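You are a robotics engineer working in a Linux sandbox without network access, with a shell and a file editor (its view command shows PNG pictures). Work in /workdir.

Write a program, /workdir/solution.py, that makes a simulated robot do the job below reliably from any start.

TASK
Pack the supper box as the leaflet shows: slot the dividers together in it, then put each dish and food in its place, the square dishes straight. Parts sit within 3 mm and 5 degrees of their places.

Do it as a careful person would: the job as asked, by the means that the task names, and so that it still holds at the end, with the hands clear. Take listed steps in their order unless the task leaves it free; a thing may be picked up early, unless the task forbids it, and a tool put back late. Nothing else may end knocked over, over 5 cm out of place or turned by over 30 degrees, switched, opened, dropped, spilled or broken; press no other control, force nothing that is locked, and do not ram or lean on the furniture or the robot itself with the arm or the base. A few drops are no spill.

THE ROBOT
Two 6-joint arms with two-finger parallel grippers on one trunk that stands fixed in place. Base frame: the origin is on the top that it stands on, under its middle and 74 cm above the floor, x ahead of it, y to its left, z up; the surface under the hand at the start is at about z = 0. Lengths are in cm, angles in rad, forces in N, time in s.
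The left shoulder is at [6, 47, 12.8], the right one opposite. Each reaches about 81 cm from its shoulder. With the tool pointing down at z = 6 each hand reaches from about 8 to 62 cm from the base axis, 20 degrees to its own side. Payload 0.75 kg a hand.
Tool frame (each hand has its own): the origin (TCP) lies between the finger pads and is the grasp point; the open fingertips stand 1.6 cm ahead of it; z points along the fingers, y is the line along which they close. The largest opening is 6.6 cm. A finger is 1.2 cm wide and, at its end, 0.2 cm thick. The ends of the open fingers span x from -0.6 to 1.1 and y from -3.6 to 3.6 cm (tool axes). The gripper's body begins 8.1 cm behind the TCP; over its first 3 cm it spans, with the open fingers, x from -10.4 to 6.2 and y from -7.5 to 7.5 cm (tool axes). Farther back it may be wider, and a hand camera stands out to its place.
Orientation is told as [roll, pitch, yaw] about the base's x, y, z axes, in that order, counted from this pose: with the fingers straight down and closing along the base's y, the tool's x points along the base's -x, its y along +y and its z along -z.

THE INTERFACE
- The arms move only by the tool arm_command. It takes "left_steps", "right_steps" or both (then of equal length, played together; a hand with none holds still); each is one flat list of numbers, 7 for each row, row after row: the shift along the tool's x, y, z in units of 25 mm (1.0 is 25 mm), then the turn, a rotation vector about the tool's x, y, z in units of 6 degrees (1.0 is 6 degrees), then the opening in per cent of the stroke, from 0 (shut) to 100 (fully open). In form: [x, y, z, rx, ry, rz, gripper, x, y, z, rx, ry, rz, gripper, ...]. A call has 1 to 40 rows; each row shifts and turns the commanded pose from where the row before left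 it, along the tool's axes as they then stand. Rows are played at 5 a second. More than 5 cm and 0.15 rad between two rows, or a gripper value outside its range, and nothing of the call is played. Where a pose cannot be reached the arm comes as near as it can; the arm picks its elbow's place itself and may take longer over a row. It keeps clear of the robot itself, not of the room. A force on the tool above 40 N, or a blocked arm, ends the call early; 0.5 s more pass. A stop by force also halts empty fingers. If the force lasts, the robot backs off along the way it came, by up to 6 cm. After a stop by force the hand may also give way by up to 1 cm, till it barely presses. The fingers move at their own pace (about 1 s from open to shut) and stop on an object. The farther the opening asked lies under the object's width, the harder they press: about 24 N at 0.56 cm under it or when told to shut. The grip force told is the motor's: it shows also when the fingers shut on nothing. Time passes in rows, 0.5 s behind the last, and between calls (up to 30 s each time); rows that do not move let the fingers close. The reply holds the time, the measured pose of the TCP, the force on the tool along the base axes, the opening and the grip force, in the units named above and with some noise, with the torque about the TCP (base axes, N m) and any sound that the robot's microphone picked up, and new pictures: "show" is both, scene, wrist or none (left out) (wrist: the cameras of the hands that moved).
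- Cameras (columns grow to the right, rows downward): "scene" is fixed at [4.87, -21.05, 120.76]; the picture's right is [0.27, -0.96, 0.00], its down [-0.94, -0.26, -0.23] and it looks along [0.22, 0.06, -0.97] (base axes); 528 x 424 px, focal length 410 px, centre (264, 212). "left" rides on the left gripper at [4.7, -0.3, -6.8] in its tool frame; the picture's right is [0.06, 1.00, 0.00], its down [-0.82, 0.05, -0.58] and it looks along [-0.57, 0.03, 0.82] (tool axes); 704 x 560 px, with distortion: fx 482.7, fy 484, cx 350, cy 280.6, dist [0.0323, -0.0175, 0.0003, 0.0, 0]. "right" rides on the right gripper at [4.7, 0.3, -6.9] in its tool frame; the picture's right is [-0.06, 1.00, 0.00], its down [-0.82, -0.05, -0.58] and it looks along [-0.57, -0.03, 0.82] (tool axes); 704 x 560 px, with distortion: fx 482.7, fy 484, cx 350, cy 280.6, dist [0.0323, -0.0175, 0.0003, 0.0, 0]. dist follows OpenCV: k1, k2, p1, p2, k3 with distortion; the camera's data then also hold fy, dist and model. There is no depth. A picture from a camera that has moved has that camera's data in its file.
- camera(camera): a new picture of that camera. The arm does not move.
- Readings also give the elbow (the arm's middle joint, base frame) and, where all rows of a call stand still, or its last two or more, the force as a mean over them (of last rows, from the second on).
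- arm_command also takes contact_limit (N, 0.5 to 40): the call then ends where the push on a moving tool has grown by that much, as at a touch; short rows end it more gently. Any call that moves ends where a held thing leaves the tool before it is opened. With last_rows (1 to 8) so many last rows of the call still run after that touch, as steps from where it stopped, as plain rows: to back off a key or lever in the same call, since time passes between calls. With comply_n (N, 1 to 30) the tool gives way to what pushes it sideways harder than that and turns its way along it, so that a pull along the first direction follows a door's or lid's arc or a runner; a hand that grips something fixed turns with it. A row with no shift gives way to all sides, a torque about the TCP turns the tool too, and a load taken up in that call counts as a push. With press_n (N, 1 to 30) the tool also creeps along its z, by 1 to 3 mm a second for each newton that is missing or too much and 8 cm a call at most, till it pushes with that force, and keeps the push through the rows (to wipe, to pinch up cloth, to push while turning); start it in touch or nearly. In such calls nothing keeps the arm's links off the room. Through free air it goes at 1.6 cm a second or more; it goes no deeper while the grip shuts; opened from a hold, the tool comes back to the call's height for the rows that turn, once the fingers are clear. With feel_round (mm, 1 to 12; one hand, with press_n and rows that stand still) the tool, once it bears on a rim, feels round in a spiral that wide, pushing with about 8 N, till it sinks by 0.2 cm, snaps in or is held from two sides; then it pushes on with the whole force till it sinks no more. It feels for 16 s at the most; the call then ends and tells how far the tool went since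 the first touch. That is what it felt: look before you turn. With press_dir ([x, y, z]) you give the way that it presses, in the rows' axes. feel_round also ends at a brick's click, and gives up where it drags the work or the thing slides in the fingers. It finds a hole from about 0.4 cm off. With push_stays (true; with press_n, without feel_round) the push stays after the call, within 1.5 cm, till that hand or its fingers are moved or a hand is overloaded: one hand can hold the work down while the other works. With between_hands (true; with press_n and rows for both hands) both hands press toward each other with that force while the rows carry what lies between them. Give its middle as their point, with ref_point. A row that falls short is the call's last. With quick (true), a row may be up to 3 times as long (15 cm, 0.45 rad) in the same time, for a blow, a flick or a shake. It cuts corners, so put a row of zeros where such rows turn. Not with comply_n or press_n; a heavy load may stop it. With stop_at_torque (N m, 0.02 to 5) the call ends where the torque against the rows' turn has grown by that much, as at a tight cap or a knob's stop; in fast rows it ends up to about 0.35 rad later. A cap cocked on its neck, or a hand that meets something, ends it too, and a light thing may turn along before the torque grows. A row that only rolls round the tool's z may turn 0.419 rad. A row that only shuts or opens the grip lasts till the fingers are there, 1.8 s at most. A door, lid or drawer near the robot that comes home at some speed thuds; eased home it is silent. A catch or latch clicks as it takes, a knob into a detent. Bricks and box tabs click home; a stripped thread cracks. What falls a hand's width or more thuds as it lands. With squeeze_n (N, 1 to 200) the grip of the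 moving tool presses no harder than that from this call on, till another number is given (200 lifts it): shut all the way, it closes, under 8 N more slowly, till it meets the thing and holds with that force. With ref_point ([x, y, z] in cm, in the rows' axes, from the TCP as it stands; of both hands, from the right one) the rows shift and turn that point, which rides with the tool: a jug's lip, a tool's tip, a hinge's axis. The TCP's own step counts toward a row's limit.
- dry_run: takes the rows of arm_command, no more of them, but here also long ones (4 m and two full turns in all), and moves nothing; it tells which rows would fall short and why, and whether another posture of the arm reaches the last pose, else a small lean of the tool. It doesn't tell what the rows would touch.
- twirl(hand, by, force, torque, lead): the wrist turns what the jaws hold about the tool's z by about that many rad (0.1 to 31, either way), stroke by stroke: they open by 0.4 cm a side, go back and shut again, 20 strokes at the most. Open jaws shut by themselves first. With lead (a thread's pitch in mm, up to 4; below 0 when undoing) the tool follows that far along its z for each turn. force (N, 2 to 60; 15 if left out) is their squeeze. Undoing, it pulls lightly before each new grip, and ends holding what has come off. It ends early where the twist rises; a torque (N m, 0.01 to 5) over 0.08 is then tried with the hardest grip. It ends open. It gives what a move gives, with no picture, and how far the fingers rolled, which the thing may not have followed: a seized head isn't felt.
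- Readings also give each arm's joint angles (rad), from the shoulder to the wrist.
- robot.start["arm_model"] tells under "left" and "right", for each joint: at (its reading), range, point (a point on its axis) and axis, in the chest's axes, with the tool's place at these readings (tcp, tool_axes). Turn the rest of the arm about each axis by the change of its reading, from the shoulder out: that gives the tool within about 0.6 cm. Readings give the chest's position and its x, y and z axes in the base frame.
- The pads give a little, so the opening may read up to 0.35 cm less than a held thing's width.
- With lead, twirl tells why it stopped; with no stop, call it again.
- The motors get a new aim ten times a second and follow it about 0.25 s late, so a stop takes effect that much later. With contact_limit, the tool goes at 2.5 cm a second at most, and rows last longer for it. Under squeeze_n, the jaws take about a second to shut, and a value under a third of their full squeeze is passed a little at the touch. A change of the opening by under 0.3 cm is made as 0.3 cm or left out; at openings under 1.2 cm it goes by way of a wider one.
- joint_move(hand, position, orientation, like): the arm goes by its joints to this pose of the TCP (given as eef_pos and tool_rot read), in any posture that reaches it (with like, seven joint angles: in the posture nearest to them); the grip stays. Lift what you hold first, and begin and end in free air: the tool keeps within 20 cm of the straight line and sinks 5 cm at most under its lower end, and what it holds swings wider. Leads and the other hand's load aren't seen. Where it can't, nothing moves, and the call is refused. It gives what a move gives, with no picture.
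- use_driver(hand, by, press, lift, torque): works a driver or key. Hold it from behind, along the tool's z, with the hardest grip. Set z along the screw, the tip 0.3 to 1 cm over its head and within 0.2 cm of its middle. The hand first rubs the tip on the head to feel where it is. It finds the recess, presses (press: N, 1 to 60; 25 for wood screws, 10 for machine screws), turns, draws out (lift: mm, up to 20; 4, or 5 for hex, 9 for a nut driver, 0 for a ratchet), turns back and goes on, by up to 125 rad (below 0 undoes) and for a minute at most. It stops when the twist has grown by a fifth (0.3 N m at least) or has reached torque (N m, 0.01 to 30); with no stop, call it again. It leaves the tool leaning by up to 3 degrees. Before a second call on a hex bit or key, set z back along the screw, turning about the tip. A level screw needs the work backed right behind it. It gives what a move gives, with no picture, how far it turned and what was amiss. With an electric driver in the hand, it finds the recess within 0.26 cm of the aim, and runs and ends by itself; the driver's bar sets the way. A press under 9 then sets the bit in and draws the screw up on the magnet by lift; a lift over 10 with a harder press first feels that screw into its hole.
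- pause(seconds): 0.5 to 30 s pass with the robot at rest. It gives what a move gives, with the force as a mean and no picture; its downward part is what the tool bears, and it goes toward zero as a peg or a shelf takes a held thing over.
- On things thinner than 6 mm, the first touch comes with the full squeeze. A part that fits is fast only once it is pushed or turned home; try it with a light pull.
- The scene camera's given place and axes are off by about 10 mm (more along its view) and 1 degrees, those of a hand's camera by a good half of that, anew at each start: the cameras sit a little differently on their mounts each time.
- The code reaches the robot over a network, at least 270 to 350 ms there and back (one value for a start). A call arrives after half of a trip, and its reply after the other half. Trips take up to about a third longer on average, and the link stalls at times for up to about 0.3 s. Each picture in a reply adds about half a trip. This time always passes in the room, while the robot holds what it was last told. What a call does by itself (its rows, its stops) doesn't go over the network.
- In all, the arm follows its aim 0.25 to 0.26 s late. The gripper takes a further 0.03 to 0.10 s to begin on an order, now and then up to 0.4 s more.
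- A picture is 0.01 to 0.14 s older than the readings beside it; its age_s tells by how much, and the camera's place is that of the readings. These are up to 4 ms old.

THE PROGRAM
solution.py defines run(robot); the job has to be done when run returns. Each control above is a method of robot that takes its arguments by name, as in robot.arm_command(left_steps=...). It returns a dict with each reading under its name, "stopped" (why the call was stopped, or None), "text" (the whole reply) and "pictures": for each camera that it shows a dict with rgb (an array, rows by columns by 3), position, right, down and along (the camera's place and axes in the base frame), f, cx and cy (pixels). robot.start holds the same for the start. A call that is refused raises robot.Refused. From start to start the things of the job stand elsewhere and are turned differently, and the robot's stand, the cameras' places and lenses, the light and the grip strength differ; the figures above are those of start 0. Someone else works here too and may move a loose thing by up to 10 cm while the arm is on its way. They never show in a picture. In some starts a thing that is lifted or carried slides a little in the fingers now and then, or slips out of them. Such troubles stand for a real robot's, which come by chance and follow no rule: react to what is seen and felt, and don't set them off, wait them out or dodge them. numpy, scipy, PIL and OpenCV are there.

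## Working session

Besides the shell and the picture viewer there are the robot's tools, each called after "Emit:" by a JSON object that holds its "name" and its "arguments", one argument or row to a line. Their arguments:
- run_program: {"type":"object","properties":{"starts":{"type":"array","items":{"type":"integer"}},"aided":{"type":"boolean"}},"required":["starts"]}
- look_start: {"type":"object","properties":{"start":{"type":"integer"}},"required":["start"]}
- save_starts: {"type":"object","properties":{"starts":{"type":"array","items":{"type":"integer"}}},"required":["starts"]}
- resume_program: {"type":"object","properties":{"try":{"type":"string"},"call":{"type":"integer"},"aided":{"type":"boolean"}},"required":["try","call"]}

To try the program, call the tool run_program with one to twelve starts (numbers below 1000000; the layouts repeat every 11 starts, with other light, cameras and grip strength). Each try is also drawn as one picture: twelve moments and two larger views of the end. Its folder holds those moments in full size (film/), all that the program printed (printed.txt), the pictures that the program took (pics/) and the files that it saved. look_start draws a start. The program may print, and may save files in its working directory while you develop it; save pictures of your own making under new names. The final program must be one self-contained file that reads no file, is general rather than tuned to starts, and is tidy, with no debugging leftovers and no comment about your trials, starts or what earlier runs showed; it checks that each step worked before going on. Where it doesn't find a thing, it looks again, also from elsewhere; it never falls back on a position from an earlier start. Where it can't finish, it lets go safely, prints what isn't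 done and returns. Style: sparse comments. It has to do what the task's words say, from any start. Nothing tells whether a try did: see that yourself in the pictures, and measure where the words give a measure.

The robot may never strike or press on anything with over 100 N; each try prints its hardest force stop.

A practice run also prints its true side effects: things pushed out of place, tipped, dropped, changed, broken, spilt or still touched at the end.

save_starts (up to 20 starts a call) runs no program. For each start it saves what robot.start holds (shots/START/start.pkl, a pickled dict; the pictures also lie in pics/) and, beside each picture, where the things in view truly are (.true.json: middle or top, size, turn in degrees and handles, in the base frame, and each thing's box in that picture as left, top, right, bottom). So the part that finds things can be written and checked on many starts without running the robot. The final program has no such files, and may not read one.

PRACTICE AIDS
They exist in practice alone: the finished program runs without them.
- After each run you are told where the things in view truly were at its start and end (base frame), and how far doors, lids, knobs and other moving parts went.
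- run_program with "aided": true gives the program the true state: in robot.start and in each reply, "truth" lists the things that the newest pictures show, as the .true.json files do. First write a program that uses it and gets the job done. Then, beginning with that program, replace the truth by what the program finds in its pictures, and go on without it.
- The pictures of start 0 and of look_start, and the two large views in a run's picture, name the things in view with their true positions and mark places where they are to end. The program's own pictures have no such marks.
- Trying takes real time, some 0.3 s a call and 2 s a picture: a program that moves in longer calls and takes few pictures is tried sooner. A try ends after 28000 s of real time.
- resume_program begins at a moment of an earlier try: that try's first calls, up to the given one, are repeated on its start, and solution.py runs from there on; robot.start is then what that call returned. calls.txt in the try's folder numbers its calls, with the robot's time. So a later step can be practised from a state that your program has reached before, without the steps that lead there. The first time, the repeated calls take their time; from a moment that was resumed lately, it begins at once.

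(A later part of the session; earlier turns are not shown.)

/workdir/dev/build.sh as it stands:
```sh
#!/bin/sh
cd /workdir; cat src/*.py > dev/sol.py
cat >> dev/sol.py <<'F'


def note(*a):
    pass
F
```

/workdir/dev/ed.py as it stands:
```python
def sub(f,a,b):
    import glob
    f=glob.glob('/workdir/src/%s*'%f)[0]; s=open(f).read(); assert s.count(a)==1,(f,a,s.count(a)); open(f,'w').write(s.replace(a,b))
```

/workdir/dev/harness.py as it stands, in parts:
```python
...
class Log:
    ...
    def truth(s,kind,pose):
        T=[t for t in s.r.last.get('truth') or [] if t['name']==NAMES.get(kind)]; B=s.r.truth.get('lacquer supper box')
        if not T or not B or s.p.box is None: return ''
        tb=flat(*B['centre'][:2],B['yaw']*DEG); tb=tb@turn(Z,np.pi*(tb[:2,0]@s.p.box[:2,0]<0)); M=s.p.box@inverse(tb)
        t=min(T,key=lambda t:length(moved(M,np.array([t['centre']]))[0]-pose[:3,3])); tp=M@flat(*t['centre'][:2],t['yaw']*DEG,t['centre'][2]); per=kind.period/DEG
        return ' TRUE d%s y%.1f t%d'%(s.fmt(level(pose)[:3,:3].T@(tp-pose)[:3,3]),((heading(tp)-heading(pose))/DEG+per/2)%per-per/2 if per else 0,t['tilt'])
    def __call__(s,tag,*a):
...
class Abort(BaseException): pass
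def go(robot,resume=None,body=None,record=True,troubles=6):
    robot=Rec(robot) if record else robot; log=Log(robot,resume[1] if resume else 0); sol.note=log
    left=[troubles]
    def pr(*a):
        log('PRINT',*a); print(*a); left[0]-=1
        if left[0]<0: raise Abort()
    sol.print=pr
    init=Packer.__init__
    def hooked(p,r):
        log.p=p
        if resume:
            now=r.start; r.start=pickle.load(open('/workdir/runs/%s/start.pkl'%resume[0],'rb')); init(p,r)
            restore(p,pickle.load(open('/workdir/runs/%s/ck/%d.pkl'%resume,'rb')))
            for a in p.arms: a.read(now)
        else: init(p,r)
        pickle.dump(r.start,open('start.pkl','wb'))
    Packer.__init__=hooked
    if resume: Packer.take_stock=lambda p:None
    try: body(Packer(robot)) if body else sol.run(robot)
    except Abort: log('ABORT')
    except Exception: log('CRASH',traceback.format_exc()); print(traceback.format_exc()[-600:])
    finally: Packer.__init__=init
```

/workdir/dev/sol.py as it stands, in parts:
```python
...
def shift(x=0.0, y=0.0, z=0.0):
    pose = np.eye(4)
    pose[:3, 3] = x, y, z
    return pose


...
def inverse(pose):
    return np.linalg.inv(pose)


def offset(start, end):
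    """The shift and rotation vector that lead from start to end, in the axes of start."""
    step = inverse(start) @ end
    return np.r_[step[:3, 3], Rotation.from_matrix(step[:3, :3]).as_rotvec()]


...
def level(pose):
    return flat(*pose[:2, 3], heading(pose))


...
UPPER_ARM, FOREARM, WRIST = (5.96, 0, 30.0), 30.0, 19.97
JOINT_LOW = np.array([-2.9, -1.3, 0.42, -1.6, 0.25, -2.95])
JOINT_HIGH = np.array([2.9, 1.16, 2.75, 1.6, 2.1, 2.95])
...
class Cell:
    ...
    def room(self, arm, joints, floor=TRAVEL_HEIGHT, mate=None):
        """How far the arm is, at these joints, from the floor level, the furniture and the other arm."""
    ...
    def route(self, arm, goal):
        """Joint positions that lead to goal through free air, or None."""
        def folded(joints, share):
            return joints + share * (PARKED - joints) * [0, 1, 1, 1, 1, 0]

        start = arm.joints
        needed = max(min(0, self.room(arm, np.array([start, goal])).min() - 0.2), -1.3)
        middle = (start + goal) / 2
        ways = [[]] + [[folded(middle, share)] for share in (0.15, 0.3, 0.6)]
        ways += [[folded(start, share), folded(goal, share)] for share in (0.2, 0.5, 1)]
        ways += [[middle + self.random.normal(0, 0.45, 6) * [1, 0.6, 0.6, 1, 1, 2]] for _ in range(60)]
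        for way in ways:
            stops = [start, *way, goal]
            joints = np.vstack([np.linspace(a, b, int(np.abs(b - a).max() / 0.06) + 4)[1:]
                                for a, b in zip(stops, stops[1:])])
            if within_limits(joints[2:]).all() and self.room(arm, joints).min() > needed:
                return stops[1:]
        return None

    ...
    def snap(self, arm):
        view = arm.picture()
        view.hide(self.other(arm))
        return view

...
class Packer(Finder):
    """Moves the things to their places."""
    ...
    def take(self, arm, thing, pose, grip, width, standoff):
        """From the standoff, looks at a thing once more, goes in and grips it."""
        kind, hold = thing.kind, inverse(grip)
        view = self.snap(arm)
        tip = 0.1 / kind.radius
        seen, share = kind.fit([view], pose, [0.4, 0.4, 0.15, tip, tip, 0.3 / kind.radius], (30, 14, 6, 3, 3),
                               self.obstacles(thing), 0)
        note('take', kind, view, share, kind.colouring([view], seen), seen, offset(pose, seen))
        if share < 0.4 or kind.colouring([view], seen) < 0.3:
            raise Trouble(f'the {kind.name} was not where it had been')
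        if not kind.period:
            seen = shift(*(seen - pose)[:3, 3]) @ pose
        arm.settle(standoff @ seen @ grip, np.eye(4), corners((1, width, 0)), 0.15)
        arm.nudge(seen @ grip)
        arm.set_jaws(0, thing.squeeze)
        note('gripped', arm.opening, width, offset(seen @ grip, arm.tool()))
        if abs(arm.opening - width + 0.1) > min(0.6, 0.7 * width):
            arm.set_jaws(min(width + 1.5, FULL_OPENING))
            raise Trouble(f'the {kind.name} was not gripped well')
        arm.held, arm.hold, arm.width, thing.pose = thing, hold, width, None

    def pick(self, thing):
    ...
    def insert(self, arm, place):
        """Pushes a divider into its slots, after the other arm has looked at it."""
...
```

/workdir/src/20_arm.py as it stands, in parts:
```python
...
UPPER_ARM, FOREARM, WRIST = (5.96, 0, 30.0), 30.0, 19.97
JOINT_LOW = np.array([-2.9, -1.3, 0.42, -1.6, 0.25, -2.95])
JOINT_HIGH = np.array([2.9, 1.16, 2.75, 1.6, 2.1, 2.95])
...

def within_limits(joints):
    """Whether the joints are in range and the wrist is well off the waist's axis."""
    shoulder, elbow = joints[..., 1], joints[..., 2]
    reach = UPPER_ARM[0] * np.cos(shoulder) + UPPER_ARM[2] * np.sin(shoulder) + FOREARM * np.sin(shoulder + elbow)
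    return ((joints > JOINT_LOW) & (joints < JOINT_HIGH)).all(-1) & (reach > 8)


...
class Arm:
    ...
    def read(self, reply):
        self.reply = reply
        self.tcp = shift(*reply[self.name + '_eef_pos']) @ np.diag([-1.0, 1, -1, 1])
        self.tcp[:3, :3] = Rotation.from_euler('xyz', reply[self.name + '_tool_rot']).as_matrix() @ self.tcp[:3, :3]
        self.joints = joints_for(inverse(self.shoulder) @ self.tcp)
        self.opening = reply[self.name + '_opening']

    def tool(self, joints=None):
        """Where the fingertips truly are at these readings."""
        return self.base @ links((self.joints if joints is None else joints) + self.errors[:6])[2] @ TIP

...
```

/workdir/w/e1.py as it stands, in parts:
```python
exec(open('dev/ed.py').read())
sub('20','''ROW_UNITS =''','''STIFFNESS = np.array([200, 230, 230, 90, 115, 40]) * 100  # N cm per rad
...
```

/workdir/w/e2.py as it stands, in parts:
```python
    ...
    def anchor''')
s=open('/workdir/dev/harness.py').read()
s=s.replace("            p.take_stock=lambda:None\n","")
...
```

```bash
cd /workdir; cat > w/e3.py <<'EOF'
exec(open('dev/ed.py').read())
sub('20','[-2.9, -1.3, 0.42,','[-2.9, -1.3, 0.6,')
sub('20','''def within_limits(joints):
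    """Whether the joints are in range and the wrist is well off the waist's axis."""
    shoulder, elbow = joints[..., 1], joints[..., 2]
    reach = UPPER_ARM[0] * np.cos(shoulder) + UPPER_ARM[2] * np.sin(shoulder) + FOREARM * np.sin(shoulder + elbow)
    return ((joints > JOINT_LOW) & (joints < JOINT_HIGH)).all(-1) & (reach > 8)
''','''def outreach(joints):
    """How far the wrist is from the waist's axis."""
    shoulder, elbow = joints[..., 1], joints[..., 2]
    return UPPER_ARM[0] * np.cos(shoulder) + UPPER_ARM[2] * np.sin(shoulder) + FOREARM * np.sin(shoulder + elbow)


def within_limits(joints):
    return ((joints > JOINT_LOW) & (joints < JOINT_HIGH)).all(-1) & (outreach(joints) > 8)
''')
sub('60','''        ways += [[middle + self.random.normal(0, 0.45, 6) * [1, 0.6, 0.6, 1, 1, 2]] for _ in range(60)]
        for way in ways:
''','''        for near in ([middle], [folded(start, 0.3), folded(goal, 0.3)]):
            ways += list(near + self.random.normal(0, 0.45, (60, len(near), 6)) * [1, 0.6, 0.6, 1, 1, 2])
        for way in ways:
''')
sub('60','''            if within_limits(joints[2:]).all() and self.room(arm, joints).min() > needed:
''','''            if all(map(within_limits, way)) and outreach(joints).min() > 6 and self.room(arm, joints).min() > needed:
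''')
sub('80','''        kind, hold = thing.kind, inverse(grip)
        view = self.snap(arm)
''','''        kind, view = thing.kind, self.snap(arm)
''')
sub('80','''        arm.held, arm.hold, arm.width, thing.pose = thing, hold, width, None
''','''        # The pads centre the thing along their closing line only.
        arm.hold = shift(*offset(arm.tool(), seen @ grip)[:3] * [1, 0, 1]) @ inverse(grip)
        arm.held, arm.width, thing.pose = thing, width, None
''')
s=open('/workdir/dev/harness.py').read()
s=s.replace("def go(robot,resume=None,body=None,record=True,troubles=6):","def go(robot,resume=None,body=None,record=True,troubles=6,cheat=False):")
s=s.replace("    if resume: Packer.take_stock","""    if cheat:
        watch=Packer.watch
        def cheated(p,arm,*a):
            out=watch(p,arm,*a); pose=arm.tool()@arm.hold; log.truth(arm.held.kind,pose)
            if log.d is not None and abs(log.d[0])>.25: log('CHEAT',log.d); arm.hold=arm.hold@shift(log.d[0])
            return out
        Packer.watch=cheated
    if resume: Packer.take_stock""")
s=s.replace("        T=[t for t in s.r.last","        s.d=None; T=[t for t in s.r.last")
s=s.replace("        return ' TRUE d%s","        s.d=level(pose)[:3,:3].T@(tp-pose)[:3,3]\n        return ' TRUE d%s")
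open('/workdir/dev/harness.py','w').write(s)
EOF
python3 w/e3.py; sh dev/build.sh; OMP_NUM_THREADS=1 python3 w/tplan.py 0 2 7 10 4 2>&1 | cut -c1-420; cat > solution.py <<'EOF'
import sys; sys.path.insert(0,'/workdir/dev')
import harness
def run(robot):
    harness.go(robot,troubles=5,cheat=True)
EOF
```

```text
0 2s  | long d L40@2 c0.5 | short  R40@5 c1.3 | short  R40@3 c0.4 | green  L0 T(22,2) R0 c1.0 g0.12 | white  L0 T(13,-6) R0 c0.9 g0.12 | blue b R0 c0.1 | omelet R0 c0.1 | salmon R0 c0.1 | radish R0 c0.4 | bean s R0 c0.5 | soy po R0 c0.1 | rice c R0 c0.2
2 1s  | long d R40@7 c0.1 | short  L15@3 c0.6 | short  L30@3 c0.4 | green  R0 c1.0 g0.12 | white  R15 c2.0 g0.04 | blue b L15 c0.5 | omelet R0 c0.1 | salmon R0 c0.1 | radish R15 c0.7 g0.22 | bean s R15 c0.8 g0.16 | soy po R40(o0.6) c0.2 | rice c R0 c0.2
7 2s  | long d L15@2 c0.5 | short  L40@3 c1.2 | short  L15@3 c0.2 | green  L0 c1.0 g0.12 | white  L50 T(9,8) R0 c0.9 g0.12 | blue b R15 c0.3 | omelet R0 c0.2 | salmon R0 c0.1 | radish R0 c0.4 | bean s R0 c0.5 | soy po R0 c0.0 | rice c R0 c0.2
10 2s  | long d L40@0 c0.6 | short  R30@5 c0.9 | short  L30@3 c0.6 | green  L40 T(11,-7) R0 c1.0 g0.12 | white  L0 T(12,2) R0 c1.0 g0.12 | blue b R15 c0.2 | omelet R0 c0.1 | salmon R0 c0.1 | radish R0 c0.4 | bean s R0 c0.3 | soy po R0 c0.0 | rice c R0 c0.2
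4 2s  | long d L30@0 c0.4 | short  L30@3 c0.4 | short  L15@3 c0.1 | green  L15 T(10,7) R0 c1.0 g0.12 | white  L0 T(14,11) R15 c2.1 g0.04 | blue b R15 c0.2 | omelet R0 c0.1 | salmon R0 c0.1 | radish R15 c0.7 g0.22 | bean s R0 c0.3 | soy po R0 c0.0 | rice c R0 c0.2
```

Emit:
{"name": "run_program", "arguments": {
  "starts": [8,9,0,2,6],
  "aided": true
}}

```text
start 8: the program ran to its end; ended at 551 s after 231 calls; force stops 0; side effects: sb long is still touched; picture: runs/021_start8/film.png
truly, at the start (base frame, cm): lacquer supper box middle [23.1, 7.2, 2.2], turned -7.0 degrees; long divider middle [51.1, 29.6, 2.4], turned -89.0 degrees; short divider middle [42.2, 29.5, 2.4], turned -89.0 degrees; short divider middle [46.7, 29.5, 2.4], turned -89.0 degrees; little blue bowl middle [30.1, 25.1, 1.3], turned 2.0 degrees; square white dish middle [15.8, 30.5, 0.9], turned -146.0 degrees; square green dish middle [23.6, 40.2, 0.9], turned -71.0 degrees; simmered radish round middle [45.3, -29.5, 1.6], turned 108.0 degrees; grilled salmon piece middle [49.0, -6.1, 1.2], turned -166.0 degrees; rolled omelette slice middle [20.4, -15.7, 1.2], turned -51.0 degrees; moulded rice cake middle [39.8, -17.9, 3.1], turned 25.0 degrees; lidded soy pot middle [38.7, -28.6, 3.7], turned 100.0 degrees; food board middle [32.4, -26.0, 0.6], turned -90.0 degrees; divider rack middle [46.7, 29.5, 0.8], turned -89.0 degrees; leaflet middle [66.0, 7.0, 13.3], turned -90.0 degrees
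truly, at the end (base frame, cm): lacquer supper box middle [22.4, 7.3, 5.4], turned 173.0 degrees; long divider middle [22.6, 7.4, 7.9], turned 173.0 degrees; short divider middle [42.1, 29.4, 2.4], turned -89.0 degrees; short divider middle [46.6, 29.5, 2.4], turned -89.0 degrees; little blue bowl middle [30.1, 25.1, 1.3], turned 2.0 degrees; square white dish middle [15.8, 30.5, 0.9], turned -146.0 degrees; square green dish middle [23.6, 40.2, 0.9], turned -71.0 degrees; simmered radish round middle [45.3, -29.5, 1.6], turned 108.0 degrees; grilled salmon piece middle [49.0, -6.1, 1.2], turned -166.0 degrees; rolled omelette slice middle [20.4, -15.7, 1.2], turned -51.0 degrees; moulded rice cake middle [39.8, -17.9, 3.1], turned 25.0 degrees; lidded soy pot middle [38.7, -28.6, 3.7], turned 100.0 degrees; divider rack middle [46.5, 29.5, 0.8], turned -89.0 degrees; food board middle [32.4, -26.0, 0.6], turned -90.0 degrees; leaflet middle [66.0, 7.0, 13.3], turned -90.0 degrees
no camera can look there
long divider: the box was not found again
long divider: the box was not found again
long divider: the box was not found again
long divider: the box was not found again
long divider: the box was not found again

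start 9: the program ran to its end; ended at 481 s after 200 calls; force stops 0; side effects: sb box is still touched; picture: runs/021_start9/film.png
truly, at the start (base frame, cm): lacquer supper box middle [38.1, 1.9, 2.2], turned -177.0 degrees; long divider middle [53.2, 34.9, 2.4], turned -86.0 degrees; short divider middle [44.3, 34.4, 2.4], turned -86.0 degrees; short divider middle [48.7, 34.6, 2.4], turned -86.0 degrees; little blue bowl middle [28.6, 18.2, 1.3], turned -42.0 degrees; square white dish middle [22.9, 30.3, 0.9], turned -29.0 degrees; square green dish middle [25.0, 46.6, 0.9], turned -127.0 degrees; simmered radish round middle [23.9, -37.1, 1.6], turned -108.0 degrees; grilled salmon piece middle [49.9, -16.1, 1.2], turned -88.0 degrees; rolled omelette slice middle [33.9, -19.6, 2.1], turned 43.0 degrees; moulded rice cake middle [42.9, -25.1, 3.1], turned 123.0 degrees; lidded soy pot middle [52.4, -29.3, 2.5], turned -108.0 degrees; pink bean sweet middle [31.3, -45.0, 2.8], turned -31.0 degrees; divider rack middle [48.7, 34.6, 0.8], turned -86.0 degrees; food board middle [37.4, -33.1, 0.6], turned -91.0 degrees; leaflet middle [68.2, 0.2, 13.3], turned -94.0 degrees
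truly, at the end (base frame, cm): lacquer supper box middle [35.5, -7.4, 7.0], turned -176.0 degrees; long divider middle [53.2, 34.9, 2.4], turned -86.0 degrees; short divider middle [44.3, 34.4, 2.4], turned -86.0 degrees; short divider middle [48.7, 34.6, 2.4], turned -86.0 degrees; little blue bowl middle [28.6, 18.2, 1.3], turned -42.0 degrees; square white dish middle [22.9, 30.3, 0.9], turned -29.0 degrees; square green dish middle [25.0, 46.6, 0.9], turned -127.0 degrees; simmered radish round middle [23.9, -37.1, 1.6], turned -108.0 degrees; grilled salmon piece middle [49.9, -16.1, 1.2], turned -88.0 degrees; rolled omelette slice middle [33.9, -19.6, 2.1], turned 43.0 degrees; moulded rice cake middle [42.9, -25.1, 3.1], turned 123.0 degrees; lidded soy pot middle [52.4, -29.3, 2.5], turned -108.0 degrees; pink bean sweet middle [31.3, -45.0, 2.8], turned -31.0 degrees; leaflet middle [68.2, 0.2, 13.3], turned -94.0 degrees; food board middle [37.4, -33.1, 0.6], turned -91.0 degrees; divider rack middle [48.7, 34.6, 0.8], turned -86.0 degrees
long divider: the box was not found again
long divider: the box was not found again
long divider: the box was not found again
long divider: the box was not found again
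long divider: the box was not found again
long divider: the box was not found again

start 0: the program ran to its end; ended at 852 s after 396 calls; force stops 0; side effects: none; picture: runs/021_start0/film.png
truly, at the start (base frame, cm): lacquer supper box middle [37.7, -15.2, 2.2], turned -67.0 degrees; long divider middle [43.3, 18.2, 2.4], turned -99.0 degrees; short divider middle [34.5, 19.6, 2.4], turned -99.0 degrees; short divider middle [38.9, 18.9, 2.4], turned -99.0 degrees; little blue bowl middle [11.2, 3.5, 1.3], turned -157.0 degrees; square white dish middle [3.3, 16.6, 0.9], turned 41.0 degrees; square green dish middle [17.5, 17.6, 0.9], turned -172.0 degrees; simmered radish round middle [49.9, -35.9, 1.6], turned -104.0 degrees; grilled salmon piece middle [47.9, -42.1, 1.2], turned 10.0 degrees; rolled omelette slice middle [29.3, -63.6, 1.2], turned 1.0 degrees; moulded rice cake middle [20.5, -58.0, 1.9], turned 84.0 degrees; lidded soy pot middle [35.1, -45.0, 3.7], turned 158.0 degrees; pink bean sweet middle [42.5, -61.2, 1.6], turned -164.0 degrees; pickled plums jar middle [68.9, 44.0, 4.3], turned -78.0 degrees; divider rack middle [38.9, 18.9, 0.8], turned -99.0 degrees; rice seasoning jar middle [67.7, 35.0, 4.8], turned -96.0 degrees
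truly, at the end (base frame, cm): lacquer supper box middle [38.4, -15.0, 2.2], turned -65.0 degrees; long divider middle [38.4, -14.9, 2.6], turned -65.0 degrees; short divider middle [34.4, 19.6, 2.4], turned -99.0 degrees; short divider middle [40.3, -19.1, 4.7], turned -155.0 degrees; little blue bowl middle [11.2, 3.5, 1.3], turned -157.0 degrees; square white dish middle [3.3, 16.6, 0.9], turned 41.0 degrees; square green dish middle [17.5, 17.6, 0.9], turned -172.0 degrees; simmered radish round middle [49.9, -35.9, 1.6], turned -104.0 degrees; grilled salmon piece middle [47.9, -42.1, 1.2], turned 10.0 degrees; rolled omelette slice middle [29.3, -63.6, 1.2], turned 1.0 degrees; moulded rice cake middle [20.5, -58.0, 1.9], turned 84.0 degrees; lidded soy pot middle [35.1, -45.0, 3.7], turned 158.0 degrees; pink bean sweet middle [42.5, -61.2, 1.6], turned -164.0 degrees; food board middle [32.4, -46.0, 0.6], turned -90.0 degrees; divider rack middle [38.9, 18.9, 0.8], turned -99.0 degrees
short divider: the box was not where it had been
Not finished: the short divider is not in its place.

start 2: the program ran to its end; ended at 313 s after 117 calls; force stops 0; side effects: none; picture: runs/021_start2/film.png
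truly, at the start (base frame, cm): lacquer supper box middle [26.3, -14.7, 2.2], turned 177.0 degrees; long divider middle [47.5, 14.8, 2.4], turned -109.0 degrees; short divider middle [39.0, 17.7, 2.4], turned -109.0 degrees; short divider middle [43.3, 16.3, 2.4], turned -109.0 degrees; little blue bowl middle [12.6, 27.1, 1.3], turned -144.0 degrees; square white dish middle [28.1, 7.2, 0.9], turned 108.0 degrees; square green dish middle [12.4, 6.3, 0.9], turned 88.0 degrees; simmered radish round middle [20.9, -49.3, 1.6], turned -160.0 degrees; grilled salmon piece middle [49.4, -37.3, 1.2], turned 175.0 degrees; rolled omelette slice middle [45.2, -27.6, 1.2], turned -174.0 degrees; moulded rice cake middle [44.9, -55.5, 1.9], turned -159.0 degrees; lidded soy pot middle [25.8, -60.6, 1.9], turned 0.0 degrees; pink bean sweet middle [15.8, -36.0, 1.6], turned -152.0 degrees; food board middle [33.2, -44.8, 0.6], turned -91.0 degrees; pickled plums jar middle [68.9, 44.0, 4.3], turned -78.0 degrees; rice seasoning jar middle [67.7, 35.0, 4.8], turned -96.0 degrees
truly, at the end (base frame, cm): lacquer supper box middle [26.3, -14.7, 2.2], turned 177.0 degrees; long divider middle [47.5, 14.8, 2.4], turned -109.0 degrees; short divider middle [39.0, 17.7, 2.4], turned -109.0 degrees; short divider middle [43.3, 16.3, 2.4], turned -109.0 degrees; little blue bowl middle [12.6, 27.1, 1.3], turned -144.0 degrees; square white dish middle [28.1, 7.2, 0.9], turned 108.0 degrees; square green dish middle [12.4, 6.3, 0.9], turned 88.0 degrees; simmered radish round middle [20.9, -49.3, 1.6], turned -160.0 degrees; grilled salmon piece middle [49.4, -37.3, 1.2], turned 175.0 degrees; rolled omelette slice middle [45.2, -27.6, 1.2], turned -174.0 degrees; moulded rice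 cake middle [44.9, -55.5, 1.9], turned -159.0 degrees; lidded soy pot middle [25.8, -60.6, 1.9], turned 0.0 degrees; pink bean sweet middle [15.8, -36.0, 1.6], turned -152.0 degrees; food board middle [33.2, -44.8, 0.6], turned -91.0 degrees; divider rack middle [43.3, 16.3, 0.8], turned -109.0 degrees; rice seasoning jar middle [67.7, 35.0, 4.8], turned -96.0 degrees
long divider: the long divider is out of reach
long divider: the long divider is out of reach
long divider: the long divider is out of reach
long divider: the long divider is out of reach
long divider: the long divider is out of reach
long divider: the long divider is out of reach

start 6: the program ran to its end; ended at 1560 s after 709 calls; force stops 0; side effects: none; picture: runs/021_start6/film.png
truly, at the start (base frame, cm): lacquer supper box middle [35.4, -6.4, 2.2], turned -82.0 degrees; long divider middle [52.1, 21.4, 2.4], turned -80.0 degrees; short divider middle [43.3, 19.8, 2.4], turned -80.0 degrees; short divider middle [47.7, 20.6, 2.4], turned -80.0 degrees; little blue bowl middle [44.4, 36.0, 1.3], turned 21.0 degrees; square white dish middle [19.6, 14.8, 0.9], turned -82.0 degrees; square green dish middle [19.6, 33.4, 0.9], turned 29.0 degrees; simmered radish round middle [40.1, -56.7, 1.6], turned 143.0 degrees; grilled salmon piece middle [55.6, -14.4, 1.2], turned -62.0 degrees; rolled omelette slice middle [42.9, -30.6, 2.4], turned 16.0 degrees; moulded rice cake middle [21.5, -28.3, 1.9], turned 13.0 degrees; lidded soy pot middle [24.8, -51.3, 2.5], turned 36.0 degrees; pink bean sweet middle [50.0, -28.9, 1.6], turned 44.0 degrees; divider rack middle [47.7, 20.6, 0.8], turned -80.0 degrees; food board middle [37.4, -41.0, 0.6], turned -90.0 degrees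; leaflet middle [70.2, -14.3, 13.3], turned -89.0 degrees
truly, at the end (base frame, cm): lacquer supper box middle [35.4, -6.2, 2.2], turned -82.0 degrees; long divider middle [35.4, -6.2, 2.4], turned -82.0 degrees; short divider middle [34.7, -1.7, 2.4], turned 8.0 degrees; short divider middle [36.0, -10.8, 2.5], turned 8.0 degrees; little blue bowl middle [31.9, -16.0, 1.9], turned 11.0 degrees; square white dish middle [30.7, -7.1, 1.5], turned 98.0 degrees; square green dish middle [29.6, 2.2, 1.5], turned 8.0 degrees; simmered radish round middle [31.7, -16.1, 2.7], turned 63.0 degrees; grilled salmon piece middle [30.7, -7.1, 2.3], turned -83.0 degrees; rolled omelette slice middle [29.4, 2.1, 2.3], turned 98.0 degrees; moulded rice cake middle [21.5, -28.3, 1.9], turned 13.0 degrees; pink bean sweet middle [50.0, -28.9, 1.6], turned 44.0 degrees; food board middle [37.4, -41.0, 0.6], turned -90.0 degrees; divider rack middle [47.6, 20.6, 0.8], turned -80.0 degrees
Not finished: the radish is not in its place.
```

```bash
cd /workdir; grep -v " step \| press \| settle " runs/021_start6/log.txt | cut -c1-200 | sed -n '1,175p'
```

```text
55 t151 r116 calibrated <34.94 -6.30 0.00 y97.8 t0.0> 20 0.56
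59 t190 r203 examine green dish 0.89 <19.05 33.40 0.91 y29.4 t1.2> TRUE d[ 0.28 0.01 -0.01] y-0.6 t0
63 t199 r211 examine white dish 0.85 <19.13 14.87 0.98 y7.5 t1.2> TRUE d[ 0.1 0.07 -0.08] y0.2 t0
67 t209 r218 examine blue bowl 0.81 <43.82 36.05 1.25 y-5.8 t0.4> TRUE d[0.27 0.05 0.05] y0.0 t0
72 t222 r228 examine omelette 0.88 <42.52 -30.49 2.45 y15.8 t1.8> TRUE d[-0.17 0.01 -0.05] y0.0 t0
76 t231 r234 examine salmon 1.00 <55.18 -14.24 1.26 y118.2 t0.7> TRUE d[-0.09 0.12 -0.06] y-0.4 t0
80 t241 r241 examine radish 0.80 <39.79 -56.62 1.74 y15.5 t0.2> TRUE d[-0.32 0.09 -0.14] y0.0 t0
84 t250 r247 examine bean sweet 0.98 <49.60 -28.74 1.70 y-37.0 t3.5> TRUE d[-0.04 -0.18 -0.1 ] y0.0 t0
88 t260 r257 examine soy pot 0.81 <24.49 -51.23 2.56 y14.1 t0.9> TRUE d[-0.28 0.14 -0.06] y0.0 t0
92 t269 r263 examine rice cake 0.86 <21.09 -28.23 1.97 y-1.4 t0.1> TRUE d[-0.13 0.08 -0.07] y0.0 t0
97 t281 r272 examine long divider 0.96 <51.63 21.54 2.28 y-80.0 t0.1> TRUE d[0.12 0.09 0.12] y-0.3 t0
97 t281 r272 miss long divider [-25.32 20.31 -0.12] [0.05 0.11 2.25]
97 t281 r272 choose long divider 0.89 inf left 15.00 [-2.2 0. 0.51] 0.60 2.07
100 t291 r279 take long divider 0.85 1.00 <51.64 21.55 2.15 y-79.9 t0.7> [-0.01 0.01 -0.13 0.01 0. 0. ] TRUE d[0.13 0.08 0.25] y-0.3 t0
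104 t298 r284 gripped 0.48 0.60 [-0.2 0.03 -0.21 0. -0. 0. ]
105 t301 r288 deliver long divider left 0.26 6.49
112 t324 r312 anchor 0.91 197 [-0.02 0.03 0.04] [ 0.1 -0.01 -0.01]
112 t324 r312 anchor 0.92 117 [ 0.01 0.09 -0.04] [0.1 0.07 0.05]
112 t324 r312 watch long divider 0.97 <35.15 -6.14 8.29 y-81.7 t1.5> [-0.09 0.02 -0.3 ] [0.62 0.21 0.3 ] TRUE d[-0.04 -0. -0.09] y-0.5 t1
119 t336 r323 entered [[-0.11 0.03 3. ] [-0.11 -0.02 2.9 ]]
137 t374 r358 anchor 0.95 277 [0.12 0.07 0.05] [-0. 0.14 0.04]
137 t374 r358 anchor 0.98 250 [0.16 0.04 0.06] [-0.04 0.14 0.04]
137 t374 r358 examine long divider 0.91 <34.88 -6.14 2.70 y-82.4 t0.6> TRUE d[ 0.17 0.04 -0.3 ] y0.1 t1
137 t374 r358 miss long divider [-0.17 -0.04 0.3 ] [ 0.02 -0.55 -0.15]
137 t374 r358 seat [ 36.31 -16.82 4.6 ] -0.98 right
139 t379 r363 anchor 1.00 42 [ 0.06 -0.15 -0.08] [-0.01 -0.09 -0.04]
153 t403 r385 anchor 0.96 199 [0.08 0.04 0.06] [ 0.01 0.09 -0.06]
153 t403 r385 anchor 0.92 219 [-0. 0.01 0.12] [ 0.06 0.07 -0.1 ]
153 t403 r385 examine long divider 0.77 <35.02 -6.10 1.85 y-82.3 t0.3> TRUE d[ 0.19 -0.1 0.55] y0.1 t0
153 t403 r385 miss long divider [-0.19 0.1 -0.55] [-0.3 0.13 -0.06]
158 t419 r397 examine short divider 0.97 <47.13 20.73 2.33 y-80.0 t0.5> TRUE d[0.23 0.27 0.07] y-0.3 t0
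158 t419 r397 miss short divider [15.74 29.74 -0.07] [ 0.21 -0.53 -87.74]
158 t419 r397 choose short divider 6.71 inf left 0.00 [-2.8 0. 0.5] 0.60 2.21
161 t428 r403 take short divider 0.95 1.00 <47.31 20.23 2.03 y-79.9 t0.5> [ 0.53 0.08 -0.3 -0. -0. 0. ] TRUE d[-0.29 0.19 0.37] y-0.3 t0
164 t432 r406 gripped 0.51 0.60 [-0.02 0.01 0.19 0. 0. -0. ]
165 t436 r410 deliver short divider left inf -1.00
165 t436 r410 meeting 5.76 1.44 [28.43 8.36 14.21] 3.00
170 t449 r424 watch short divider 0.99 <27.86 8.32 14.48 y37.6 t1.3> [-0.54 0.28 0.26] [2.3 0.15 0.17] TRUE d[ 0.07 -0.3 0.12] y0.2 t4
173 t458 r433 take short divider 0.72 1.00 <28.36 8.41 14.46 y36.8 t3.5> [ 0.45 -0.22 -0.03 -0.04 -0.01 -0.01] TRUE d[-0.38 -0.08 0.14] y1.0 t4
177 t465 r442 gripped 0.51 0.60 [ 0.68 -0. 0.17 -0. 0.01 -0.01]
179 t470 r446 deliver short divider right inf -1.00
179 t470 r446 meeting 6.85 6.21 [29.18 5.23 17.3 ] 14.07
185 t485 r463 watch short divider 0.97 <29.30 4.83 17.42 y92.7 t13.9> [-0.3 0.18 -0.02] [-0.03 -0.15 0.02] TRUE d[-0.03 -0.38 0.38] y0.1 t14
188 t492 r471 take short divider 1.00 1.00 <29.54 5.28 17.41 y92.7 t13.9> [ 0.43 -0.25 0.11 0. 0. 0. ] TRUE d[-0.47 -0.13 0.49] y0.1 t14
191 t497 r476 gripped 0.48 0.60 [-0.05 -0.01 -0.66 0.01 0.02 0. ]
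193 t502 r480 deliver short divider left inf -1.00
193 t502 r480 meeting 2.51 2.29 [20.95 2.73 19.26] 8.75
199 t515 r495 watch short divider 0.96 <20.61 2.37 19.40 y58.8 t6.3> [-0.33 0.04 0.32] [ 1.66 -1.25 0.03] TRUE d[-0.1 -0.26 -0. ] y0.0 t8
202 t523 r503 take short divider 1.00 1.00 <20.77 2.33 19.27 y58.7 t7.9> [ 0.06 -0.16 -0.14 -0.04 -0.01 -0. ] TRUE d[-0.15 -0.09 0.23] y0.1 t8
205 t529 r509 gripped 0.51 0.60 [ 0.08 0.05 0.08 0. 0. -0. ]
207 t533 r513 deliver short divider right 0.11 1.96
213 t546 r528 anchor 0.87 253 [0.08 0.05 0.03] [ 0.14 -0. -0.11]
213 t546 r528 anchor 0.86 258 [0.14 0.03 0.1 ] [ 0.26 0.03 -0.22]
213 t546 r528 watch short divider 0.94 <35.50 -11.18 8.24 y7.3 t1.5> [-0.25 -0.18 0.04] [-1.84 0.08 -0.08] TRUE d[ 0.03 -0.03 -0.04] y-0.6 t1
218 t554 r537 entered [[ 0.04 -0.03 3.09] [ 0.04 0.08 3.28]]
239 t592 r577 anchor 0.90 129 [0.12 0.04 0.02] [-0.01 -0.05 -0.02]
239 t592 r577 anchor 0.93 166 [0.01 0.01 0.11] [ 0.01 0.14 -0.01]
239 t592 r577 examine short divider 0.89 <35.51 -10.79 4.47 y7.7 t7.4> TRUE d[-0.08 -0.01 0.03] y0.1 t8
239 t592 r577 miss short divider [-0.05 0.08 2.07] [ 1.04 -7.31 0.01]
239 t592 r577 seat [ 41.48 -10.01 7.05] -0.82 right
241 t596 r580 anchor 0.88 43 [-0.05 -0.02 -0.1 ] [ 0.06 -0.04 -0.14]
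261 t628 r617 anchor 0.94 143 [0.09 0.01 0.1 ] [0.03 0.08 0.09]
261 t628 r617 anchor 0.99 218 [0.14 0.07 0.03] [ 0.09 -0.03 0.07]
261 t628 r617 examine short divider 0.75 <35.58 -10.76 2.97 y8.0 t4.9> TRUE d[-0.06 -0.04 0.13] y-0.2 t3
261 t628 r617 miss short divider [0.03 0.1 0.57] [1.28 4.73 0.14]
261 t628 r617 seat [ 29.52 -11.65 5.28] -0.98 right
263 t634 r620 anchor 1.00 54 [ 0.22 0.07 -0.03] [-0.01 -0.09 0. ]
280 t663 r645 anchor 0.98 166 [0.07 0.06 0.05] [ 0.08 0.13 -0.04]
280 t663 r645 anchor 0.96 197 [-0.02 -0.07 0.08] [-0.08 0.22 0.04]
280 t663 r645 examine short divider 0.70 <35.62 -10.83 2.13 y7.9 t0.2> TRUE d[-0.19 0.05 0.37] y-0.1 t1
280 t663 r645 miss short divider [ 0.06 0.02 -0.27] [0.23 0.02 0.09]
285 t678 r655 examine short divider 0.92 <42.81 20.01 2.17 y-80.1 t0.1> TRUE d[ 0.25 -0.01 0.23] y-0.2 t0
285 t678 r655 miss short divider [11.36 20.41 -0.23] [ -0.07 -0.06 -87.85]
285 t678 r655 choose short divider 0.89 inf left 15.00 [-2.7 0. 0.51] 0.60 1.95
288 t685 r660 take short divider 1.00 1.00 <42.69 19.99 2.36 y-79.7 t0.3> [ 0. -0.12 0.19 0. -0. 0.01] TRUE d[0.24 0.1 0.04] y-0.5 t0
291 t690 r663 gripped 0.48 0.60 [-0.04 -0.01 0.15 -0.01 0. 0.01]
292 t694 r666 deliver short divider left 0.23 2.02
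298 t713 r683 anchor 0.95 190 [0.1 0.02 0.08] [ 0.12 0. -0.07]
298 t713 r683 anchor 0.88 178 [-0.02 0.1 0.08] [0.13 0.12 0.01]
298 t713 r683 watch short divider 0.84 <34.71 -1.78 8.36 y8.4 t1.5> [0.13 0.03 0.09] [1.3 0.5 0.59] TRUE d[-0.05 -0.01 0.04] y-0.6 t1
301 t718 r689 entered [[ 0.13 -0.04 3.27] [ 0.13 -0.01 3.43]]
320 t754 r727 anchor 0.70 257 [0.09 0.07 0.01] [ 0. 0.16 -0.18]
320 t754 r727 anchor 0.73 319 [ 0.03 -0.03 0.12] [ 0.09 0.26 -0.01]
320 t754 r727 examine short divider 0.86 <34.25 -1.76 4.37 y7.8 t6.9> TRUE d[ 0. -0.04 -0.07] y-0.0 t7
320 t754 r727 miss short divider [-0.07 -0. 1.97] [-0.85 -6.81 -0.01]
320 t754 r727 seat [40.23 -0.91 6.9 ] -0.32 right
322 t762 r733 anchor 0.69 114 [0.07 0.05 0.07] [ 0.12 0.07 -0.11]
340 t794 r762 anchor 0.79 308 [ 0.12 -0.01 0.06] [-0.13 0.29 -0. ]
340 t794 r762 anchor 0.81 258 [ 0.17 -0.02 -0.04] [-0.07 0.1 -0.08]
340 t794 r762 examine short divider 0.83 <34.22 -1.82 3.28 y7.8 t3.6> TRUE d[ 0.15 -0. -0.08] y-0.0 t4
340 t794 r762 miss short divider [-0.11 -0.06 0.88] [ 1.32 3.32 -0.04]
340 t794 r762 seat [28.09 -2.7 5.45] -0.92 right
342 t800 r766 anchor 0.60 109 [ 0.45 0.23 -0.42] [ 0.37 0.3 -0.98]
358 t827 r790 anchor 0.73 215 [ 0.11 0.02 -0.02] [-0.25 0.16 -0.05]
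358 t827 r790 anchor 0.88 289 [ 0.18 -0. -0.03] [-0.07 0.1 -0.1 ]
358 t827 r790 examine short divider 0.77 <34.32 -1.90 2.93 y7.8 t1.2> TRUE d[-0.04 0.1 -0.43] y-0.0 t1
358 t827 r790 miss short divider [-0.02 -0.15 0.53] [ 0.71 -0.96 0.04]
358 t827 r790 seat [40.53 -1.06 4.84] -0.36 right
360 t834 r795 anchor 0.95 118 [0.15 0.06 0.1 ] [-0.04 0.36 0.04]
373 t861 r818 anchor 0.75 226 [ 0.14 0.02 -0. ] [-0.19 0.01 -0.06]
373 t861 r818 anchor 0.78 285 [ 0.11 -0.04 0.13] [ 0.16 0.26 -0.06]
373 t861 r818 examine short divider 0.65 <34.27 -1.63 1.65 y7.8 t0.4> TRUE d[ 0.06 -0.18 0.75] y-0.1 t0
373 t861 r818 miss short divider [-0.03 0.12 -0.75] [ 0.1 -0.41 0.05]
373 t861 r818 miss green dish [-5.72 32.29 -0.58] [-0.81 0.87 21.6 ]
373 t861 r818 choose green dish 1.78 inf left 0.00 [-0. 0. 0.3] 5.60 6.60
377 t874 r826 take green dish 0.80 1.00 <19.09 33.44 0.92 y29.4 t0.8> [ 0.05 0.01 0.01 0.01 -0. -0. ] TRUE d[ 0.18 -0.08 -0.02] y-0.6 t0
380 t880 r830 gripped 5.61 5.60 [ 0.07 0.1 0.25 -0. -0.01 0. ]
381 t883 r833 deliver green dish left 3.91 -0.06
383 t888 r839 gauge green dish 0.82 <29.38 2.08 8.44 y8.3 t1.0> [-0. -0. 0.02] [ 0.06 -0.51 0.17] TRUE d[-0.01 -0.07 0.06] y-0.6 t2
383 t888 r839 anchor 0.51 47 [ 0.08 -0.03 0.05] [ 0.02 -0. -0.18]
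388 t896 r847 put [-0.01 -0.03 0.17 -0. 0. -0. ]
394 t907 r856 anchor 0.82 106 [0.09 0.01 0.1 ] [ 0.06 -0.09 -0.13]
394 t907 r856 anchor 0.84 137 [ 0.12 0.07 -0.01] [ 0.29 -0.24 0.11]
394 t907 r857 examine green dish 0.85 <29.21 2.24 1.27 y7.7 t1.4> TRUE d[-0.05 -0.12 0.23] y0.1 t0
394 t907 r857 miss green dish [ 0.13 0.04 -0.22] [ 0.69 -1.27 -0.12]
394 t907 r857 miss white dish [-8.14 23.12 -0.51] [ 0.12 -1.24 -0.24]
394 t907 r857 choose white dish 3.22 4.18 left 0.00 [-0. 0. 0.3] 5.60 6.60
397 t915 r862 take white dish 0.76 1.00 <19.14 14.82 0.96 y7.6 t0.5> [-0. -0.05 -0.02 -0. 0.01 0. ] TRUE d[ 0.07 -0.08 -0.06] y0.2 t0
401 t922 r866 gripped 5.61 5.60 [-0.01 0.04 0.12 -0. 0. 0. ]
402 t925 r869 deliver white dish left inf -1.00
402 t925 r869 relay 150 0.76
404 t933 r877 gauge white dish 0.86 <15.91 -0.31 8.37 y-135.1 t1.2> [-0.04 -0.03 0.03] [0.53 0.92 0.11] TRUE d[ 0.05 -0.01 -0.07] y-0.1 t1
409 t941 r885 put [-0.08 0.02 0.08 -0. 0. 0. ]
416 t961 r899 examine white dish 0.77 <15.97 -0.17 0.92 y-135.0 t0.6> TRUE d[ 0.05 0.04 -0.02] y-0.2 t0
416 t961 r899 miss white dish [13.32 -8.65 -0.57] [-0.17 -0.57 37.25]
416 t961 r899 choose white dish 3.31 0.84 right 0.00 [-0. 0. 0.3] 5.60 6.60
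419 t969 r905 take white dish 0.99 1.00 <16.01 -0.15 0.91 y-134.9 t0.5> [-0.04 0.01 -0.01 0. 0. 0. ] TRUE d[ 0.09 0.03 -0.01] y-0.3 t0
422 t974 r909 gripped 5.61 5.60 [ 0.1 -0.06 0.28 -0. 0. -0. ]
423 t978 r913 deliver white dish right 1.76 0.06
425 t981 r918 gauge white dish 0.78 <30.40 -7.17 8.30 y-172.1 t0.4> [ 0.02 -0.04 -0. ] [-0.14 0.87 0.04] TRUE d[ 0.09 0.21 -0. ] y-0.1 t1
425 t981 r918 anchor 0.87 181 [ 0.16 -0.03 -0.01] [-0.17 0.09 -0.1 ]
430 t990 r929 put [-0.05 0.02 0.13 -0. -0. 0. ]
436 t1002 r940 anchor 0.79 208 [0.11 0. 0.07] [-0.09 0. -0.05]
436 t1002 r940 anchor 0.62 173 [0.1 0. 0.07] [ 0.03 0.22 -0.01]
436 t1002 r941 examine white dish 0.82 <30.42 -6.90 1.28 y7.9 t1.3> TRUE d[-0.07 0.03 0.22] y-0.1 t0
436 t1002 r941 miss white dish [ 0.08 0.02 -0.21] [ 1.33 -0.02 0.07]
436 t1002 r941 miss blue bowl [ 5.6 53.22 -0.6 ] [ 0.34 -0.18 1.4 ]
436 t1002 r941 choose blue bowl 2.56 inf left 0.00 [0. 0. 0.45] 5.30 6.60
440 t1012 r948 take blue bowl 0.90 1.00 <43.81 36.05 1.26 y-5.3 t0.8> [-0.01 0. 0.01 -0.01 0.02 0.01] TRUE d[ 0.31 -0.16 0.04] y0.0 t0
443 t1018 r952 gripped 5.52 5.30 [ 0.11 -0.1 0.12 0.01 0.01 0. ]
444 t1021 r956 deliver blue bowl left inf -1.00
444 t1021 r956 relay 150 0.10
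446 t1028 r963 gauge blue bowl 0.82 <14.84 -1.02 9.05 y-131.1 t1.7> [-0.08 -0. 0.06] [ 0.49 -0.54 -0.02] TRUE d[ 0.07 0.09 -0.05] y0.0 t2
450 t1035 r970 put [-0.01 0.1 0.04 -0. -0. 0. ]
457 t1053 r983 examine blue bowl 0.75 <14.63 -1.08 1.27 y-126.1 t1.0> TRUE d[0.02 0.05 0.03] y0.0 t0
457 t1053 r983 miss blue bowl [ -1.67 -22.55 -0.58] [ 0.5 -0.83 1.12]
457 t1053 r983 choose blue bowl 2.59 0.08 right 0.00 [0. 0. 0.45] 5.30 6.60
460 t1058 r987 take blue bowl 1.00 1.00 <14.57 -1.01 1.34 y-129.7 t0.3> [-0.02 -0.1 0.07 -0.01 0.01 -0.06] TRUE d[ 0.03 0.15 -0.04] y0.0 t0
463 t1064 r990 gripped 5.45 5.30 [ 0. -0.02 0.05 -0. 0. -0.01]
464 t1067 r994 deliver blue bowl right 0.02 0.75
466 t1072 r1000 gauge blue bowl 1.00 <31.48 -15.93 8.81 y-22.4 t0.9> [-0.03 0.01 -0.03] [-0.45 0.56 -0.14] TRUE d[-0.01 -0.17 -0.11] y0.0 t1
466 t1072 r1000 anchor 0.90 184 [ 0.15 -0. 0.08] [-0.03 0.14 -0.08]
469 t1077 r1005 put [-0.06 0.02 0.04 -0. -0. 0. ]
475 t1091 r1015 anchor 0.77 220 [0.19 0.01 0.05] [-0.12 0.03 0.03]
475 t1091 r1015 anchor 0.77 287 [0.22 0.08 0.03] [ 0.05 -0.03 0.03]
475 t1091 r1015 examine blue bowl 0.88 <31.43 -15.97 2.04 y-15.1 t0.9> TRUE d[ 0.08 -0. -0.14] y0.0 t0
475 t1091 r1015 miss blue bowl [-0.17 0.02 0.19] [-0.87 -0.09 7.11]
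475 t1091 r1015 miss omelette [-34.19 -8.88 0.34] [ -1.77 -0.8 -82.02]
475 t1091 r1015 choose omelette inf 0.63 right 0.00 [0. 0. 0.05] 2.80 3.92
478 t1098 r1020 take omelette 0.97 1.00 <42.50 -30.49 2.61 y15.5 t0.4> [-0.02 0.01 0.16 0.02 0.02 -0. ] TRUE d[-0.2 -0.2 -0.21] y0.3 t0
483 t1106 r1026 gripped 2.69 2.80 [ 0.04 0.03 0.07 -0.01 -0. 0. ]
484 t1110 r1029 deliver omelette right 0.44 0.60
486 t1115 r1037 gauge omelette 0.85 <29.09 2.26 8.78 y97.8 t3.4> [-0.07 -0.02 0.04] [0.18 2.77 0.35] TRUE d[-0.15 -0.07 -0.08] y-1.0 t1
486 t1115 r1037 anchor 0.65 48 [-0. 0.08 -0.13] [-0.09 0.08 0. ]
490 t1122 r1046 put [ 0.05 -0.05 0.23 -0. -0.01 -0. ]
497 t1140 r1061 anchor 0.63 269 [0.17 0.05 0.01] [ 0.07 0.01 -0.06]
497 t1140 r1061 anchor 0.62 163 [ 0.3 -0.08 0.17] [-0.18 -0. 0.03]
497 t1140 r1061 examine omelette 0.95 <29.00 2.03 2.35 y98.1 t2.6> TRUE d[-0.01 0.03 -0.05] y-0.3 t0
497 t1140 r1061 miss omelette [-0.14 0.11 0.24] [0.37 2.62 0.33]
497 t1140 r1061 miss salmon [-10.6 -23.62 -0.79] [ 0.68 0.03 20.4 ]
497 t1140 r1061 choose salmon inf 2.43 right 15.00 [-0. -0.06 0.06] 4.02 6.02
501 t1152 r1069 take salmon 0.98 1.00 <55.13 -14.27 1.32 y118.5 t1.8> [-0. 0.06 0.06 0.02 -0. 0.01] TRUE d[-0.27 0.16 -0.12] y-0.7 t0
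507 t1164 r1078 gripped 3.84 4.02 [-0.11 0.17 -0.14 -0.01 -0. -0. ]
508 t1167 r1082 deliver salmon right 0.90 0.14
510 t1172 r1088 gauge salmon 0.87 <30.26 -7.09 9.17 y98.6 t2.5> [-0.01 -0.06 0.04] [-1.73 0.06 0.35] TRUE d[-0.09 0.04 -0.17] y-0.9 t2
```

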